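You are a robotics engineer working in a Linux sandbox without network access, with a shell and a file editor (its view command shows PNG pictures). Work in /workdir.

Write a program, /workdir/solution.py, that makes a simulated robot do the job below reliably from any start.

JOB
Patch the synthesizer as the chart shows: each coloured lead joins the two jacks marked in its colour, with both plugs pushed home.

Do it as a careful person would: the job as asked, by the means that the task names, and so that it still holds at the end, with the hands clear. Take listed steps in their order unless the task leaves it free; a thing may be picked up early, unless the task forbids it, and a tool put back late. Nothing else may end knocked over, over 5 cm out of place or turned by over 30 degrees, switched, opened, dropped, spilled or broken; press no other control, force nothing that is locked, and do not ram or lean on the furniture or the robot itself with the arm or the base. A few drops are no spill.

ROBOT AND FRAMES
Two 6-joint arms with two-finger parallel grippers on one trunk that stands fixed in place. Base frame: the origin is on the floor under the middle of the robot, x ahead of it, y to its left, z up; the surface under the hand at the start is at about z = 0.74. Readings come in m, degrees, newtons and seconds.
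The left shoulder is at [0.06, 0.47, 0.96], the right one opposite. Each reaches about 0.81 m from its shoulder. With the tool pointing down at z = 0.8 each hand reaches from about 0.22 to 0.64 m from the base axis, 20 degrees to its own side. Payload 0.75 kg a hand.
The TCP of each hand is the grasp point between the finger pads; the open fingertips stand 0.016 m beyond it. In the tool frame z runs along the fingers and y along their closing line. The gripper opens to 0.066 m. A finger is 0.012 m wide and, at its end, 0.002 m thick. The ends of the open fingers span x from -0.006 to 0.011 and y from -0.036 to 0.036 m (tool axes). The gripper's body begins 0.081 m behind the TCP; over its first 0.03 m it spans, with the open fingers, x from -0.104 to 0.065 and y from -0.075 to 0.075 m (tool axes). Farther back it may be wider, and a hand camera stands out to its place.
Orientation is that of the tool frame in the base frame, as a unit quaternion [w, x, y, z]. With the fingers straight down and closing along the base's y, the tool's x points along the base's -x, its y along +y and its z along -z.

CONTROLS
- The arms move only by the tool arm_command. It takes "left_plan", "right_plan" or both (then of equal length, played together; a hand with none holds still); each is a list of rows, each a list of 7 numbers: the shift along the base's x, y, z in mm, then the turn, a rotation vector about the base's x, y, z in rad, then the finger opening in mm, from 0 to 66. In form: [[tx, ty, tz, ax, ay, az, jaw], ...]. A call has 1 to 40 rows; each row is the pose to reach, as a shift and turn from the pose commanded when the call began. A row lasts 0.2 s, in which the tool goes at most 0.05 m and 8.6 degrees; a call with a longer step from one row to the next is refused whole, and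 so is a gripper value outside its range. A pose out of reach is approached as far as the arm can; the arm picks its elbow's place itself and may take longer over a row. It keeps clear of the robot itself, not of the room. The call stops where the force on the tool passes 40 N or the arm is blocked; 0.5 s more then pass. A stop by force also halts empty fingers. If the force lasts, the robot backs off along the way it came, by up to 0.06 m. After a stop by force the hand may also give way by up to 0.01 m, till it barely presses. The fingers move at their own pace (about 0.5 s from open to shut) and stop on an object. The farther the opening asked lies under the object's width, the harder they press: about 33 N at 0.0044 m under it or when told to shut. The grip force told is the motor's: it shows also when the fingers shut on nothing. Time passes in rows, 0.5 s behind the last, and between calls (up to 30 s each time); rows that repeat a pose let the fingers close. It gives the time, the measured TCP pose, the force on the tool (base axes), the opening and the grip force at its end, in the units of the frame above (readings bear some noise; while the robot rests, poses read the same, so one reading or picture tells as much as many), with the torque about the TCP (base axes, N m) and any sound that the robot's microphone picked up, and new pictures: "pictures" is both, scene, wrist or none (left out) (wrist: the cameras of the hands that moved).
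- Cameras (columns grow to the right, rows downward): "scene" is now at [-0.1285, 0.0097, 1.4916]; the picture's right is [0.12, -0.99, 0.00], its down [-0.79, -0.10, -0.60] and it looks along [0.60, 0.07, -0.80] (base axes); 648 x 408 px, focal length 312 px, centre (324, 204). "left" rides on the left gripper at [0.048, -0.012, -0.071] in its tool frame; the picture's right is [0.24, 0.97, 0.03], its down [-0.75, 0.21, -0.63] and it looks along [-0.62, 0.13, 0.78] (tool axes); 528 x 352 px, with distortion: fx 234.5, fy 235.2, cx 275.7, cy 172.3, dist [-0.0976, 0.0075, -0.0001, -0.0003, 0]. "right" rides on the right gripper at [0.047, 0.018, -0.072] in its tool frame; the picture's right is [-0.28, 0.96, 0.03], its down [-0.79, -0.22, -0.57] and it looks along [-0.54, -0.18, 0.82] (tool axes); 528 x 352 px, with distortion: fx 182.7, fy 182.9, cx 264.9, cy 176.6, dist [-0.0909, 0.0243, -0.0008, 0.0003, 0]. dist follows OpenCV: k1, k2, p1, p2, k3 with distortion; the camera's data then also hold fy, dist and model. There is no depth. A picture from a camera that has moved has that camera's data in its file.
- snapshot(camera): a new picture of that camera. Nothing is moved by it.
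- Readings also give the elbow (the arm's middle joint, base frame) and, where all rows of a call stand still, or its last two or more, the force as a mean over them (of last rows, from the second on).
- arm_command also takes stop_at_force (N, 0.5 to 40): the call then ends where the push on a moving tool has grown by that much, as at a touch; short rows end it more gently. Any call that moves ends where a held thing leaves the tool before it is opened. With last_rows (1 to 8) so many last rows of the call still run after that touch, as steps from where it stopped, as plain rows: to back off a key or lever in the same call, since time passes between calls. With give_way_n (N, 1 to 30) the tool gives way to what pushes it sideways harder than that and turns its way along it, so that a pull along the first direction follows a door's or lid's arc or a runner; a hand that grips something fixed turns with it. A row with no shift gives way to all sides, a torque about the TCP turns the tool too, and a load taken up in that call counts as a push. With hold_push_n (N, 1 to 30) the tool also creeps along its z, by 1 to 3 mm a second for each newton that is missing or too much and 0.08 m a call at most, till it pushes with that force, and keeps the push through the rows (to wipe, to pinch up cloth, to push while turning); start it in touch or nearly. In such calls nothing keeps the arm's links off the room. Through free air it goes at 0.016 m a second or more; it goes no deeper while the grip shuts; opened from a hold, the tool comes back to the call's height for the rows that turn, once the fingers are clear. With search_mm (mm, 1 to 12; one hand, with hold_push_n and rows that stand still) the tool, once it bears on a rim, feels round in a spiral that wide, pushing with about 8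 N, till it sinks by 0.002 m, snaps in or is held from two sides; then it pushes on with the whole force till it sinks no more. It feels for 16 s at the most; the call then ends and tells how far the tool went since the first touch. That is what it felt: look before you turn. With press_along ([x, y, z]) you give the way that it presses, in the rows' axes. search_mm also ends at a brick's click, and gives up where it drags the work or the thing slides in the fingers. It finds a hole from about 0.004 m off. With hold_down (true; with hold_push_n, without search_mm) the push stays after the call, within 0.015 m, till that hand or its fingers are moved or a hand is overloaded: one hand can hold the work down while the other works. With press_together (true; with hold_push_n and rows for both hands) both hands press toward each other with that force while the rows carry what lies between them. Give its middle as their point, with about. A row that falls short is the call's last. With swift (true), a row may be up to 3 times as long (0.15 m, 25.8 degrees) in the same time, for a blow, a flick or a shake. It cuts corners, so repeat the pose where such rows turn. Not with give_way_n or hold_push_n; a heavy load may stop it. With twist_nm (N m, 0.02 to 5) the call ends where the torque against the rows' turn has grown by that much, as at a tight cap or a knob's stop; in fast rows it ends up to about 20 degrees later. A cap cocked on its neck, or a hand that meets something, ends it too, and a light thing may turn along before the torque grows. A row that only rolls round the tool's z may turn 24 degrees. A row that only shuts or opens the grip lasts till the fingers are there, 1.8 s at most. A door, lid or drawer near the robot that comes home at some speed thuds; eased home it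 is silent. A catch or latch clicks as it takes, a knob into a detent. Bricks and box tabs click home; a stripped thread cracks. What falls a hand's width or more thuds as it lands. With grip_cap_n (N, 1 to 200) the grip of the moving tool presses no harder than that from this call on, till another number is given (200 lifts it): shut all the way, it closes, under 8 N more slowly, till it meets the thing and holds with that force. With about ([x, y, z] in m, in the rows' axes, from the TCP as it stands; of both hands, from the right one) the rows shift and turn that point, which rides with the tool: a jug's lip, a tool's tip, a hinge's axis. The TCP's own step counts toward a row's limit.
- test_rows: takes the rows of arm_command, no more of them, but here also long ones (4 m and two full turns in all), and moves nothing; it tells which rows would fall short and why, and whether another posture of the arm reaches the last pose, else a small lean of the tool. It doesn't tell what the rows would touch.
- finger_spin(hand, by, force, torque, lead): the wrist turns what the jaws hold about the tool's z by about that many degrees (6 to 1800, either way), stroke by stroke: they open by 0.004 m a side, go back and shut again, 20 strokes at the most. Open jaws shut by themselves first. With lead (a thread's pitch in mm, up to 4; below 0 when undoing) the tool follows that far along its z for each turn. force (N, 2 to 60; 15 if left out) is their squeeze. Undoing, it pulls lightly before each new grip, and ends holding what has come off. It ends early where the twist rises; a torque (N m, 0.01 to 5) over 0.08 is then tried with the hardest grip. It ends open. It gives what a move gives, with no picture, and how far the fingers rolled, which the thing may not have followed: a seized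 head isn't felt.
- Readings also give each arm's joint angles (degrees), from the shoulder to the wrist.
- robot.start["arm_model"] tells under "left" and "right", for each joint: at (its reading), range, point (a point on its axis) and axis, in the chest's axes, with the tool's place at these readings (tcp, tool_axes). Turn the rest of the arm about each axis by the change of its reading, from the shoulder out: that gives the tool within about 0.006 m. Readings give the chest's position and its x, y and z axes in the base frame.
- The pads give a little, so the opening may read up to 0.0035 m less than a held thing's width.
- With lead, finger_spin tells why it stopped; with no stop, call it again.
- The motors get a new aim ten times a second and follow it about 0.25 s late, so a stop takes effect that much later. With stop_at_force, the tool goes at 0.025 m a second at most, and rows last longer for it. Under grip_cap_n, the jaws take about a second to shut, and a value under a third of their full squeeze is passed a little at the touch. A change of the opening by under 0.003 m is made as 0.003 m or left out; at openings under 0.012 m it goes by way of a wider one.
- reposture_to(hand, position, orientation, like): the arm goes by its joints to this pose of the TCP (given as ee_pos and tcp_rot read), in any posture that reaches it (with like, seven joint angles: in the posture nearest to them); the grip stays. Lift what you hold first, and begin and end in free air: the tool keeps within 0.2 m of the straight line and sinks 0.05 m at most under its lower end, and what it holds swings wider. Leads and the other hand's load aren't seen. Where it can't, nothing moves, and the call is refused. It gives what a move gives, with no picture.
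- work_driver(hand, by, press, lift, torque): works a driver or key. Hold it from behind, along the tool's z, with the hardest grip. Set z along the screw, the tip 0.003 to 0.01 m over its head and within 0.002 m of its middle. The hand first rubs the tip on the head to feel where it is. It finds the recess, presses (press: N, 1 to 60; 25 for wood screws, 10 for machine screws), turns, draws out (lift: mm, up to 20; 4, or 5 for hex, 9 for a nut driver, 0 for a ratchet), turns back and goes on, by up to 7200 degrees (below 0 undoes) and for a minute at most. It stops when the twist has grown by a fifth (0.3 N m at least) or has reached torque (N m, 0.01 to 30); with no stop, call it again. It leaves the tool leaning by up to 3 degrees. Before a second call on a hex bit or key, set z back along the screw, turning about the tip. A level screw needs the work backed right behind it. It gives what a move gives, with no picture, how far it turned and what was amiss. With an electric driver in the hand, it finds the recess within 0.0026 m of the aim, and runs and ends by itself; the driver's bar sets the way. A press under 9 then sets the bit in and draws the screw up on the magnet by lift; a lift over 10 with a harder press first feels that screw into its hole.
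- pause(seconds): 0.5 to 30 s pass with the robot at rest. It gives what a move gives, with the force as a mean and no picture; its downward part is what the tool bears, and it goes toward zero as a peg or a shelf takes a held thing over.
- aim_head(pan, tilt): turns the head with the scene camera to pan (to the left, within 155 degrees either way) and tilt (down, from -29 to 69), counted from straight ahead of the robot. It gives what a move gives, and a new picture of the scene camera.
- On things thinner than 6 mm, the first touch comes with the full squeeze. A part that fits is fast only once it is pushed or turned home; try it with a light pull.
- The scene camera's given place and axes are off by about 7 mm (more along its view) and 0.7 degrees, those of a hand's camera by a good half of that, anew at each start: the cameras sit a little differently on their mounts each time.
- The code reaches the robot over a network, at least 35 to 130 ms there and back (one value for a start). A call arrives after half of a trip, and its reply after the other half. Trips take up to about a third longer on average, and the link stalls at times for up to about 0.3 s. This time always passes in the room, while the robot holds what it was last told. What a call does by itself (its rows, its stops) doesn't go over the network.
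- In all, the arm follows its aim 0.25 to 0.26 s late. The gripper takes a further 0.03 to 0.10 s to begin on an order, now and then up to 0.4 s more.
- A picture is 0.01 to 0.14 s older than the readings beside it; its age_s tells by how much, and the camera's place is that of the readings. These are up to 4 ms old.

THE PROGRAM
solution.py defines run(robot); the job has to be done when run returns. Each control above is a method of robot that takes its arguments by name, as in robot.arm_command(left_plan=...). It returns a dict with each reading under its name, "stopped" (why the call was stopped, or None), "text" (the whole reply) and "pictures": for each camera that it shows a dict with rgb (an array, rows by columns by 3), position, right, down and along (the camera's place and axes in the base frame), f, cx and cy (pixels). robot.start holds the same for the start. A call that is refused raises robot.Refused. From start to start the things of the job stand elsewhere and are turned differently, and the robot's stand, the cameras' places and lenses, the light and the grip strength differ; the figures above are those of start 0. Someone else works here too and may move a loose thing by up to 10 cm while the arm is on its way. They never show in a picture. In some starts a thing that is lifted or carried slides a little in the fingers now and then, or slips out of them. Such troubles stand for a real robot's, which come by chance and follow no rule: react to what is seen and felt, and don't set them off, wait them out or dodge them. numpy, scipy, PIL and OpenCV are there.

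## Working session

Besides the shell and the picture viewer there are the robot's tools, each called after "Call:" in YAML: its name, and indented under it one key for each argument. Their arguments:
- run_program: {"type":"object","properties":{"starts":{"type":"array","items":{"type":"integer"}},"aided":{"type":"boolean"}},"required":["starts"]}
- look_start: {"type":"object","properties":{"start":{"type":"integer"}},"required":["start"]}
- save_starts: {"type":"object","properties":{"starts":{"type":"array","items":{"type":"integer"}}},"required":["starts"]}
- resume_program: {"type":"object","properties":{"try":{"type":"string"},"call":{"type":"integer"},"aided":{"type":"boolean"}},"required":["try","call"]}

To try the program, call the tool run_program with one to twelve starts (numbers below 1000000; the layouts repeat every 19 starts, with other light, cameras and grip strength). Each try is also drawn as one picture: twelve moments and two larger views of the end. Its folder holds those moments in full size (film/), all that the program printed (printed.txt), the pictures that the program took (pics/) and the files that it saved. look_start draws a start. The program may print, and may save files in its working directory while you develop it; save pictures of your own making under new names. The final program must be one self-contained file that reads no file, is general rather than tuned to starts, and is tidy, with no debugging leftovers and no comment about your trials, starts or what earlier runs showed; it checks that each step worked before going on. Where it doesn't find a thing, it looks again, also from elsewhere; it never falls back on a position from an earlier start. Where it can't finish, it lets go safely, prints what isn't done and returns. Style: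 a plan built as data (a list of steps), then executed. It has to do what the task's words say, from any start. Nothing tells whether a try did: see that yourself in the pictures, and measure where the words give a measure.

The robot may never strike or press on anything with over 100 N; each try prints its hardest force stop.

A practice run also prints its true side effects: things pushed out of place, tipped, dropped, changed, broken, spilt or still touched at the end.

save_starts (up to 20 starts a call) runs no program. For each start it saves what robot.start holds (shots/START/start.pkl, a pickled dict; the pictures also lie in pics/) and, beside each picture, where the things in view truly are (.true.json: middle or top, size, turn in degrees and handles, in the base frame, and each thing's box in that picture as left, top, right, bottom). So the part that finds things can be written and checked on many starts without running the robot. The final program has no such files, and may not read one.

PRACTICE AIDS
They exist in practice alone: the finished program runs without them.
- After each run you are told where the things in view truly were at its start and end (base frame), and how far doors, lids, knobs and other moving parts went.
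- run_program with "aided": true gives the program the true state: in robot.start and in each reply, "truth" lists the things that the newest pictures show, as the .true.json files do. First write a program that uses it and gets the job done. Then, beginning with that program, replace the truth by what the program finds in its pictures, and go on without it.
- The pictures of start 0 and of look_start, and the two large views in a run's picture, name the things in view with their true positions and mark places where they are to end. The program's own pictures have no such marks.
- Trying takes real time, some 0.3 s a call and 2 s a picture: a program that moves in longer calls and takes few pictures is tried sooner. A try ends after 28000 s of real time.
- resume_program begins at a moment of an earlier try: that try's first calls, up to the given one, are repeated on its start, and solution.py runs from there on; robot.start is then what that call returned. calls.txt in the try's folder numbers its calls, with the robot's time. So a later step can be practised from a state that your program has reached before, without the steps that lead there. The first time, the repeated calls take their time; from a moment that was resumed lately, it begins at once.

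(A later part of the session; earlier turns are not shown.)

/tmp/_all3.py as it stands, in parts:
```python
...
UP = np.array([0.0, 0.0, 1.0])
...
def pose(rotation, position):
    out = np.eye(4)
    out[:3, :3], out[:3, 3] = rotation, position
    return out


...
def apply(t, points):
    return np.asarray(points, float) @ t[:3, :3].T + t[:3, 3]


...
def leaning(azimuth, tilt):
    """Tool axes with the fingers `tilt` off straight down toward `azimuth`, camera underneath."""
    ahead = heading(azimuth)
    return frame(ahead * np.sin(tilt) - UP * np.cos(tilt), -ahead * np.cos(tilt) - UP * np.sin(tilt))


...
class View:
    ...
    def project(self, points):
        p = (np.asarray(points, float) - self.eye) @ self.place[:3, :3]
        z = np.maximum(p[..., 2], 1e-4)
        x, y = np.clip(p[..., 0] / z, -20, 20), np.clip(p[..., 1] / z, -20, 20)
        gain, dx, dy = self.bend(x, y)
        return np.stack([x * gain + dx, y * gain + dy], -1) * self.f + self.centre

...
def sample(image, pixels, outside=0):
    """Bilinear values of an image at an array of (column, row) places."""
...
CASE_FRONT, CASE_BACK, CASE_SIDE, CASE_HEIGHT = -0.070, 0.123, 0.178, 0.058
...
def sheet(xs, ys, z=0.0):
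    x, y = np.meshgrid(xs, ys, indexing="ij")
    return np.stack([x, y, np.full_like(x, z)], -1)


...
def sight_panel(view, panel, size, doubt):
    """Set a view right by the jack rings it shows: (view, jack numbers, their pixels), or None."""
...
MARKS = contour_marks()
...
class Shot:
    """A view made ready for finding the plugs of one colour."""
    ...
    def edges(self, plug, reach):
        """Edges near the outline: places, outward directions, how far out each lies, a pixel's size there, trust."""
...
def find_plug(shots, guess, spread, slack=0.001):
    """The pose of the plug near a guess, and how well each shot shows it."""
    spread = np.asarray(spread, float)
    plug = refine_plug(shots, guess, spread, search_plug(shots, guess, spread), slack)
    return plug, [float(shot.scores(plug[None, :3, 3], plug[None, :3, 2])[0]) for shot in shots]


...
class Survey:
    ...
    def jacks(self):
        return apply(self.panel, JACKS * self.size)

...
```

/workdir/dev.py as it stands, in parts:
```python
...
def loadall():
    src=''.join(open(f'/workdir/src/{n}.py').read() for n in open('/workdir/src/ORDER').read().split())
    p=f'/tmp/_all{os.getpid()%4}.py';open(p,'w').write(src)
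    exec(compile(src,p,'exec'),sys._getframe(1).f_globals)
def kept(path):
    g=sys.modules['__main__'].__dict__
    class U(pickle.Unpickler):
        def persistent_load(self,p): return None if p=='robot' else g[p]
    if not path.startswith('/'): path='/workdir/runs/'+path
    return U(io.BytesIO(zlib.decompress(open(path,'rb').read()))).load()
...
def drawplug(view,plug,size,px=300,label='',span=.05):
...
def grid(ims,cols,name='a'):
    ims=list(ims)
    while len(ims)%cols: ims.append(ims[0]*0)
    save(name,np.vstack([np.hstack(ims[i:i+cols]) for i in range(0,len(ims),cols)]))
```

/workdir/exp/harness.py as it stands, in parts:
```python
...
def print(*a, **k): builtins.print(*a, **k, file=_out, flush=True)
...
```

View /workdir/v/a.png

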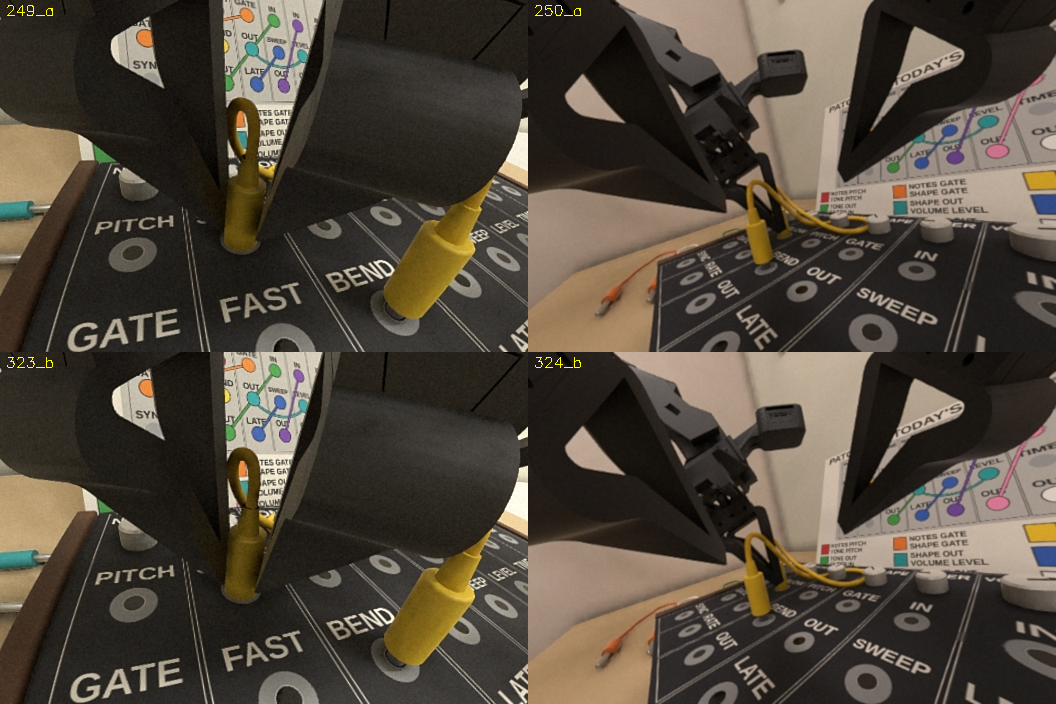

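```bash
cd /workdir && cat > t.py <<'E'
from dev import *; loadall()
rig,sv,tint,held,C=kept('016_start0/state_241.bin');T={a.hand[0]:t for a,t in tint.items()}
def sh(n,h):
    v=kept(n);return Shot(sight_panel(v,sv.panel,sv.size,(.01,.005))[0],T[h],'yellow',sv.size)
S=[sh('016_start0/keep_240_el.bin','l'),sh('016_start0/keep_241_er.bin','r'),sh('014_start0/keep_169_el.bin','l'),sh('014_start0/keep_186_jl.bin','l'),sh('016_start0/keep_228_cl.bin','l')]
J=sv.jacks[10];g=pose(leaning(0,0),J+UP*.006)
p,sc=find_plug(S,g,[.04,.04,.003,.003,.003],1e-5);print((p[:3,3]-J)*1e3,p[:3,2],np.round(sc,2))
n=len(MARKS)//2
for s in S:
    _,_,m,scale,t=s.edges(p,1.5);m=np.where(t>.25,m*1e3,np.nan);m=(m[:n]+m[n:])/2
    print(round(scale[0]*1e3,2),*[np.round(np.nanmedian(x),2) for x in (m[:8],m[8:11],m[11:16],m[16:18])])
ims=[drawplug(s.view,p,sv.size) for s in S]
J=sv.jacks[1]
for a,b,h in (('192_al','193_ar',.046),('198_al','199_ar',.033),('219_cl','220_cr',.018),('222_cl','223_cr',.004),('240_el','241_er',.004)):
    S=[sh(f'016_start0/keep_{a}.bin','l'),sh(f'016_start0/keep_{b}.bin','r')]
    p,sc=find_plug(S,pose(leaning(0,0),J+UP*h),[.04,.04,.003,.003,.003],1e-5);print((p[:3,3]-J)*1e3,p[:3,2],np.round(sc,2))
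    ims+=[drawplug(s.view,p,sv.size) for s in S]
grid(ims[:5]+ims[5::2]+ims[6::2],5)
E
python t.py 2>/dev/null
```

```text
[0.3504 0.1249 6.6769] [ 0.0018  0.0041 -1.    ] [0.93 0.93 0.92 0.91 0.92]
0.27 -0.15 -0.17 0.17 0.05
0.68 0.24 -0.07 -0.09 -0.74
0.38 -0.03 0.1 0.18 nan
0.8 0.06 0.14 0.0 0.01
0.28 0.04 -0.1 -0.01 0.07
[ 0.436  -0.6289 46.3366] [-0.0029 -0.0069 -1.    ] [0.86 0.2 ]
[-0.3397 -0.4454 33.4555] [-0.0018  0.0003 -1.    ] [0.86 0.32]
[ 1.1341 -0.5435 17.7749] [-0.062   0.0257 -0.9977] [0.92 0.41]
[-0.582   0.5078  4.4694] [-0.0636  0.0182 -0.9978] [0.9  0.36]
[0.001  0.4359 3.9048] [-0.0682  0.0198 -0.9975] [0.9 0.2]
```

View /workdir/v/a.png

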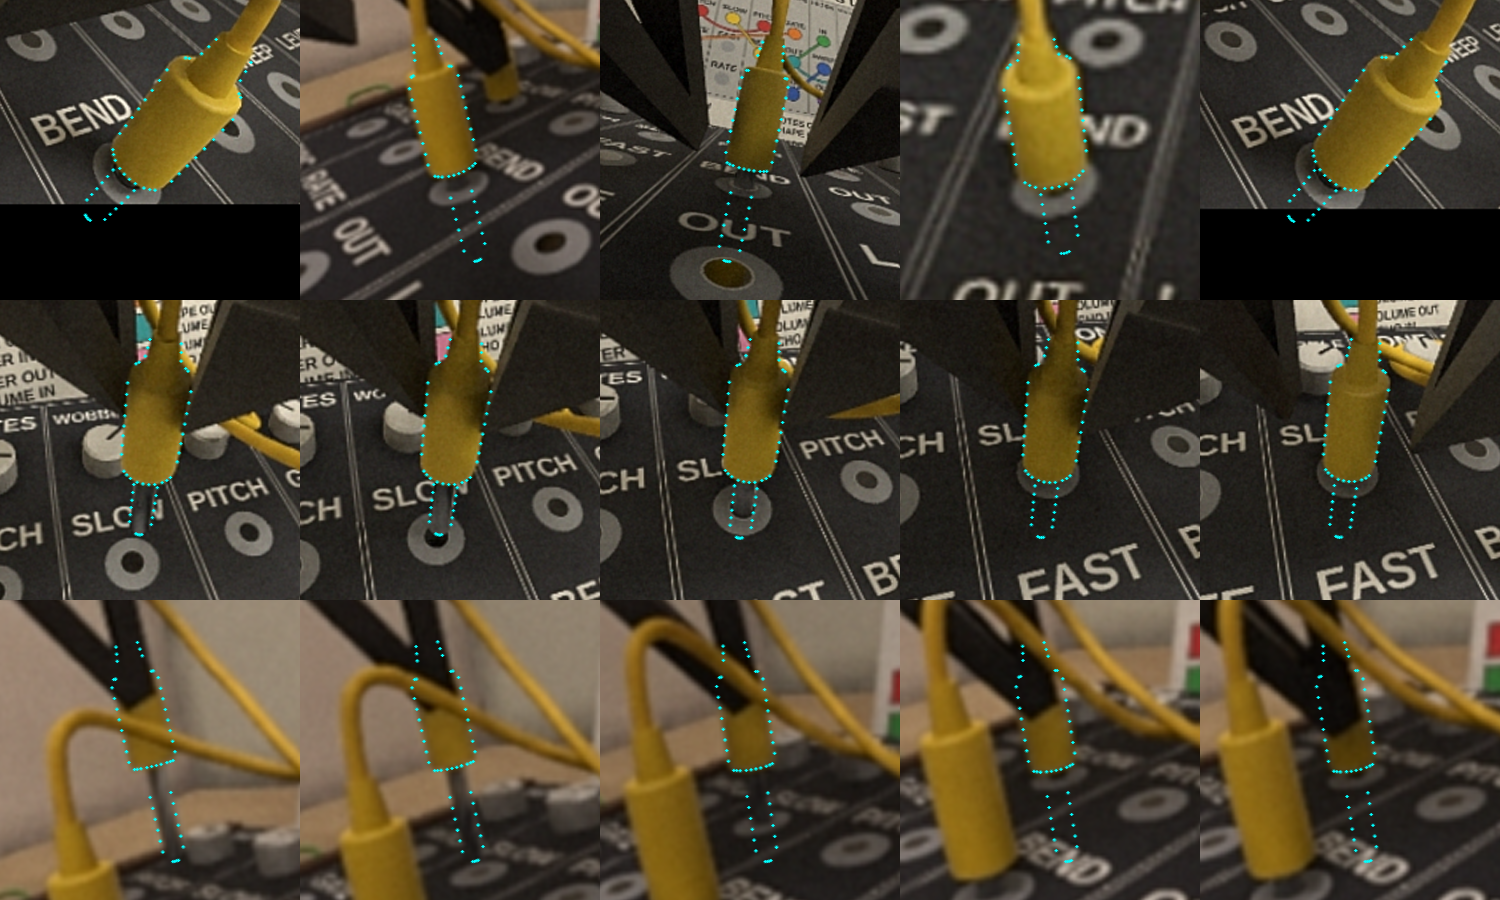

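```bash
cd /workdir && cat > t.py <<'E'
from dev import *; loadall()
ims=[]
for s in (0,2,3,5,6,8,11,14,15,16,23,37):
    rig,sv=kept(f'008_start{s}/state_95.bin');v=kept(f'008_start{s}/keep_73_scene.bin')
    xs,ys=np.arange(.45,-.35,-.003),np.arange(.75,-.75,-.003)
    im=sample(v.rgb,v.project(apply(sv.panel,sheet(xs,ys,-CASE_HEIGHT*sv.size)))).copy()
    for x in np.arange(-.3,.45,.1):
        for y in np.arange(-.7,.75,.1): cv2.circle(im,(int((.75-y)/.003),int((.45-x)/.003)),1+(abs(x)+abs(y)<.01),(0,255,255),-1)
    cv2.putText(im,f'{s} {sv.size:.2f}',(2,12),0,.45,(255,255,0));ims.append(im)
grid(ims,3)
E
python t.py
```

```text
(no output)
```

View /workdir/v/a.png

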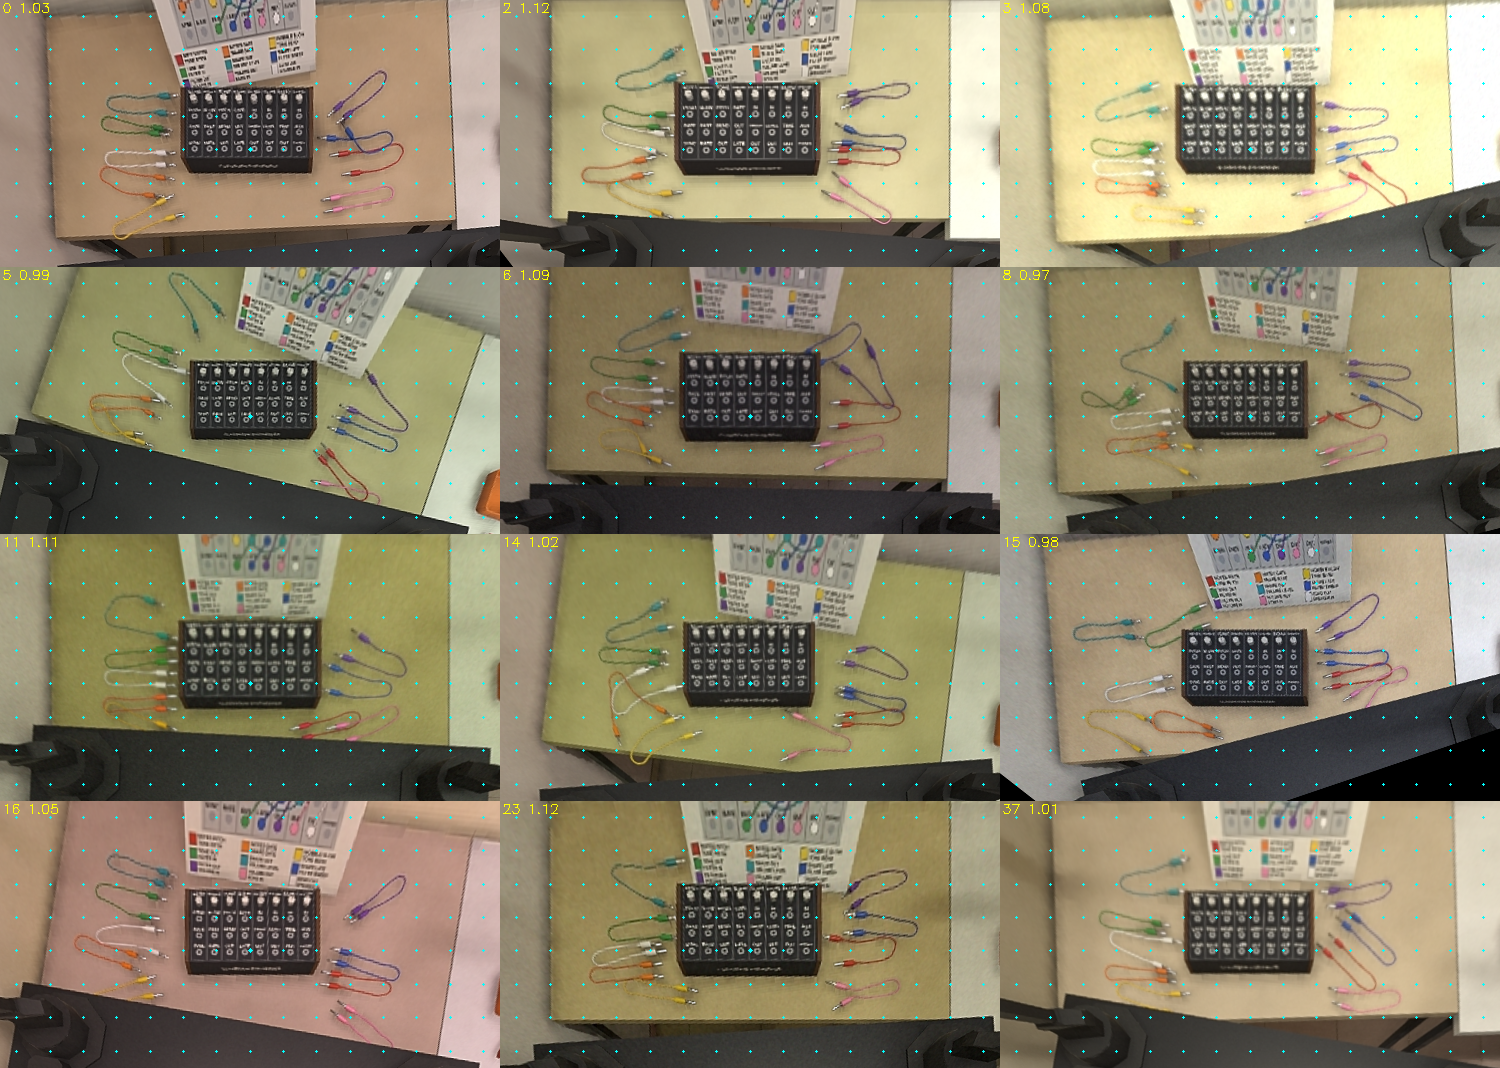

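```bash
cd /workdir && ls && cat src/ORDER && wc -l src/*.py && cat src/kin.py src/cam.py
```

```text
build.py
crop.py
dev.py
exp
km.py
mont.py
o.sh
pics
runs
shots
solution.py
src
start0
t.py
t2.py
v
kin cam panel colour plug arm calib
  179 src/arm.py
  112 src/calib.py
   61 src/cam.py
   46 src/colour.py
  132 src/kin.py
  154 src/panel.py
  135 src/plug.py
  819 total
import time
import numpy as np
import cv2
from scipy.spatial.transform import Rotation
from scipy.optimize import least_squares

UP = np.array([0.0, 0.0, 1.0])
HANDS = ("left", "right")


def unit(v):
    v = np.asarray(v, float)
    return v / (np.linalg.norm(v, axis=-1, keepdims=True) + 1e-12)


def turn(rotvec):
    return cv2.Rodrigues(np.asarray(rotvec, float).reshape(3))[0]


def rotvec(matrix):
    return Rotation.from_matrix(matrix).as_rotvec()


def pose(rotation, position):
    out = np.eye(4)
    out[:3, :3], out[:3, 3] = rotation, position
    return out


def inverse(t):
    return pose(t[:3, :3].T, -t[:3, :3].T @ t[:3, 3])


def apply(t, points):
    return np.asarray(points, float) @ t[:3, :3].T + t[:3, 3]


def heading(angle):
    return np.array([np.cos(angle), np.sin(angle), 0.0])


def wrap(angle):
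    return (angle + np.pi) % (2 * np.pi) - np.pi


def frame(z, x):
    z = unit(z)
    x = unit(x - np.dot(x, z) * z)
    return np.column_stack([x, np.cross(z, x), z])


def leaning(azimuth, tilt):
    """Tool axes with the fingers `tilt` off straight down toward `azimuth`, camera underneath."""
    ahead = heading(azimuth)
    return frame(ahead * np.sin(tilt) - UP * np.cos(tilt), -ahead * np.cos(tilt) - UP * np.sin(tilt))


def about_z(a):
    c, s = np.cos(a), np.sin(a)
    return np.array([[c, -s, 0.0], [s, c, 0.0], [0.0, 0.0, 1.0]])


def about_y(a):
    c, s = np.cos(a), np.sin(a)
    return np.array([[c, 0.0, s], [0.0, 1.0, 0.0], [-s, 0.0, c]])


class Kinematics:
    """One arm as waist, shoulder, elbow and a z-y-z wrist; angles in radians."""
    USED = [0, 1, 3, 4, 5, 6]

    def __init__(self, model, chest):
        point = apply(chest, np.array(model["point"])[self.USED])
        flip = np.sign(model["axis"][0][2])
        self.sign = np.array([flip, 1, 1, flip, 1, flip])
        self.range = np.sort(np.radians(model["range"])[self.USED] * self.sign[:, None])
        q = self.read(model["at"])
        self.shoulder = point[1]
        self.upper = (about_z(q[0]) @ about_y(q[1])).T @ (point[2] - point[1]) * [1, 0, 1]
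        self.fore = np.linalg.norm(point[4] - point[2])
        self.hand = np.linalg.norm(apply(chest, model["tcp"]) - point[4])

    def read(self, degrees):
        return np.radians(degrees)[self.USED] * self.sign

    def chain(self, q):
        r = about_z(q[0]) @ about_y(q[1])
        elbow = self.shoulder + r @ self.upper
        r = r @ about_y(q[2])
        wrist = elbow + r[:, 2] * self.fore
        r = r @ about_z(q[3]) @ about_y(q[4]) @ about_z(q[5])
        return elbow, wrist, pose(r, wrist + r[:, 2] * self.hand)

    def forward(self, q):
        return self.chain(q)[2]

    def solve(self, tool, margin=0.08):
        """All joint sets that put the tool there and keep `margin` from the joints' ends."""
        d = tool[:3, 3] - tool[:3, 2] * self.hand - self.shoulder
        a, b, c = np.linalg.norm(self.upper), self.fore, np.linalg.norm(d)
        if not abs(a - b) < c < a + b:
            return []
        crook = np.arctan2(self.upper[0], self.upper[2])
        waist = np.arctan2(d[1], d[0])
        lift = np.arctan2(np.hypot(d[0], d[1]), d[2]) - np.arccos((a * a + c * c - b * b) / (2 * a * c)) - crook
        elbow = np.pi - np.arccos((a * a + b * b - c * c) / (2 * a * b)) + crook
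        r = (about_z(waist) @ about_y(lift + elbow)).T @ tool[:3, :3]
        roll, bend = np.arctan2(r[1, 2], r[0, 2]), np.arccos(np.clip(r[2, 2], -1, 1))
        spin = np.arctan2(r[2, 1], -r[2, 0])
        both = [np.array([waist, lift, elbow, roll, bend, spin]),
                np.array([waist, lift, elbow, wrap(roll + np.pi), -bend, wrap(spin + np.pi)])]
        return [q for q in both if np.all(q > self.range[:, 0] + margin) and np.all(q < self.range[:, 1] - margin)]

    def axes(self, q):
        elbow, wrist, tool = self.chain(q)
        waist = about_z(q[0])
        forearm = waist @ about_y(q[1] + q[2]) @ about_z(q[3])
        return (np.array([UP, waist[:, 1], waist[:, 1], forearm[:, 2], forearm[:, 1], tool[:3, 2]]),
                np.array([self.shoulder, self.shoulder, elbow, wrist, wrist, wrist]))

    def torques(self, q, point, force):
        axes, pivots = self.axes(q)
        return np.sum(axes * np.cross(point - pivots, force), axis=1)

    def weight(self, q):
        """Rough torques (N m) of the arm's own weight."""
        elbow, wrist, tool = self.chain(q)
        out = np.zeros(6)
        for newtons, point, joints in ((7.8, 0.3 * self.shoulder + 0.7 * elbow, 2), (7.2, 0.37 * elbow + 0.63 * wrist, 3),
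                                       (6.5, apply(tool, [-0.01, 0, -0.1]), 6)):
            out[:joints] += self.torques(q, point, -UP * newtons)[:joints]
        return out


class View:
    """A picture with its lens and its camera's pose."""

    def __init__(self, picture, place=None):
        self.picture, self.rgb = picture, picture["rgb"]
        self.f = np.array([picture["f"], picture.get("fy", picture["f"])], float)
        self.centre = np.array([picture["cx"], picture["cy"]], float) - 0.5
        self.dist = np.array(picture.get("dist", np.zeros(5)), float)
        self.told = pose(frame(picture["along"], np.array(picture["right"])), picture["position"])
        self.place = self.told if place is None else place

    def at(self, place):
        return View(self.picture, place)

    @property
    def eye(self):
        return self.place[:3, 3]

    def bend(self, x, y):
        k1, k2, p1, p2, k3 = self.dist
        r2 = np.minimum(x * x + y * y, 3.0)
        gain = 1 + r2 * (k1 + r2 * (k2 + r2 * k3))
        return gain, 2 * p1 * x * y + p2 * (r2 + 2 * x * x), p1 * (r2 + 2 * y * y) + 2 * p2 * x * y

    def depth(self, points):
        return (np.asarray(points) - self.eye) @ self.place[:3, 2]

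    def project(self, points):
        p = (np.asarray(points, float) - self.eye) @ self.place[:3, :3]
        z = np.maximum(p[..., 2], 1e-4)
        x, y = np.clip(p[..., 0] / z, -20, 20), np.clip(p[..., 1] / z, -20, 20)
        gain, dx, dy = self.bend(x, y)
        return np.stack([x * gain + dx, y * gain + dy], -1) * self.f + self.centre

    def rays(self, pixels):
        n = (np.asarray(pixels, float) - self.centre) / self.f
        x, y = n[..., 0], n[..., 1]
        for _ in range(12):
            gain, dx, dy = self.bend(x, y)
            x, y = (n[..., 0] - dx) / gain, (n[..., 1] - dy) / gain
        return unit(np.stack([x, y, np.ones_like(x)], -1)) @ self.place[:3, :3].T

    def on_plane(self, pixels, point, normal=UP):
        rays = self.rays(pixels)
        return self.eye + rays * (np.dot(point - self.eye, normal) / (rays @ normal))[..., None]

    def inside(self, pixels, margin=2):
        h, w = self.rgb.shape[:2]
        return np.all((pixels > margin) & (pixels < np.array([w, h]) - 1 - margin), axis=-1)


def sample(image, pixels, outside=0):
    """Bilinear values of an image at an array of (column, row) places."""
    flat = np.asarray(pixels, np.float32).reshape(-1, 2)
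    padded = np.concatenate([flat, np.zeros((-len(flat) % 256, 2), np.float32)]).reshape(-1, 256, 2)
    if not len(flat):
        return np.zeros(pixels.shape[:-1] + image.shape[2:], image.dtype)
    values = cv2.remap(image, padded, None, cv2.INTER_LINEAR, borderValue=(outside,) * 4)
    return values.reshape((-1,) + image.shape[2:])[:len(flat)].reshape(pixels.shape[:-1] + image.shape[2:])
```

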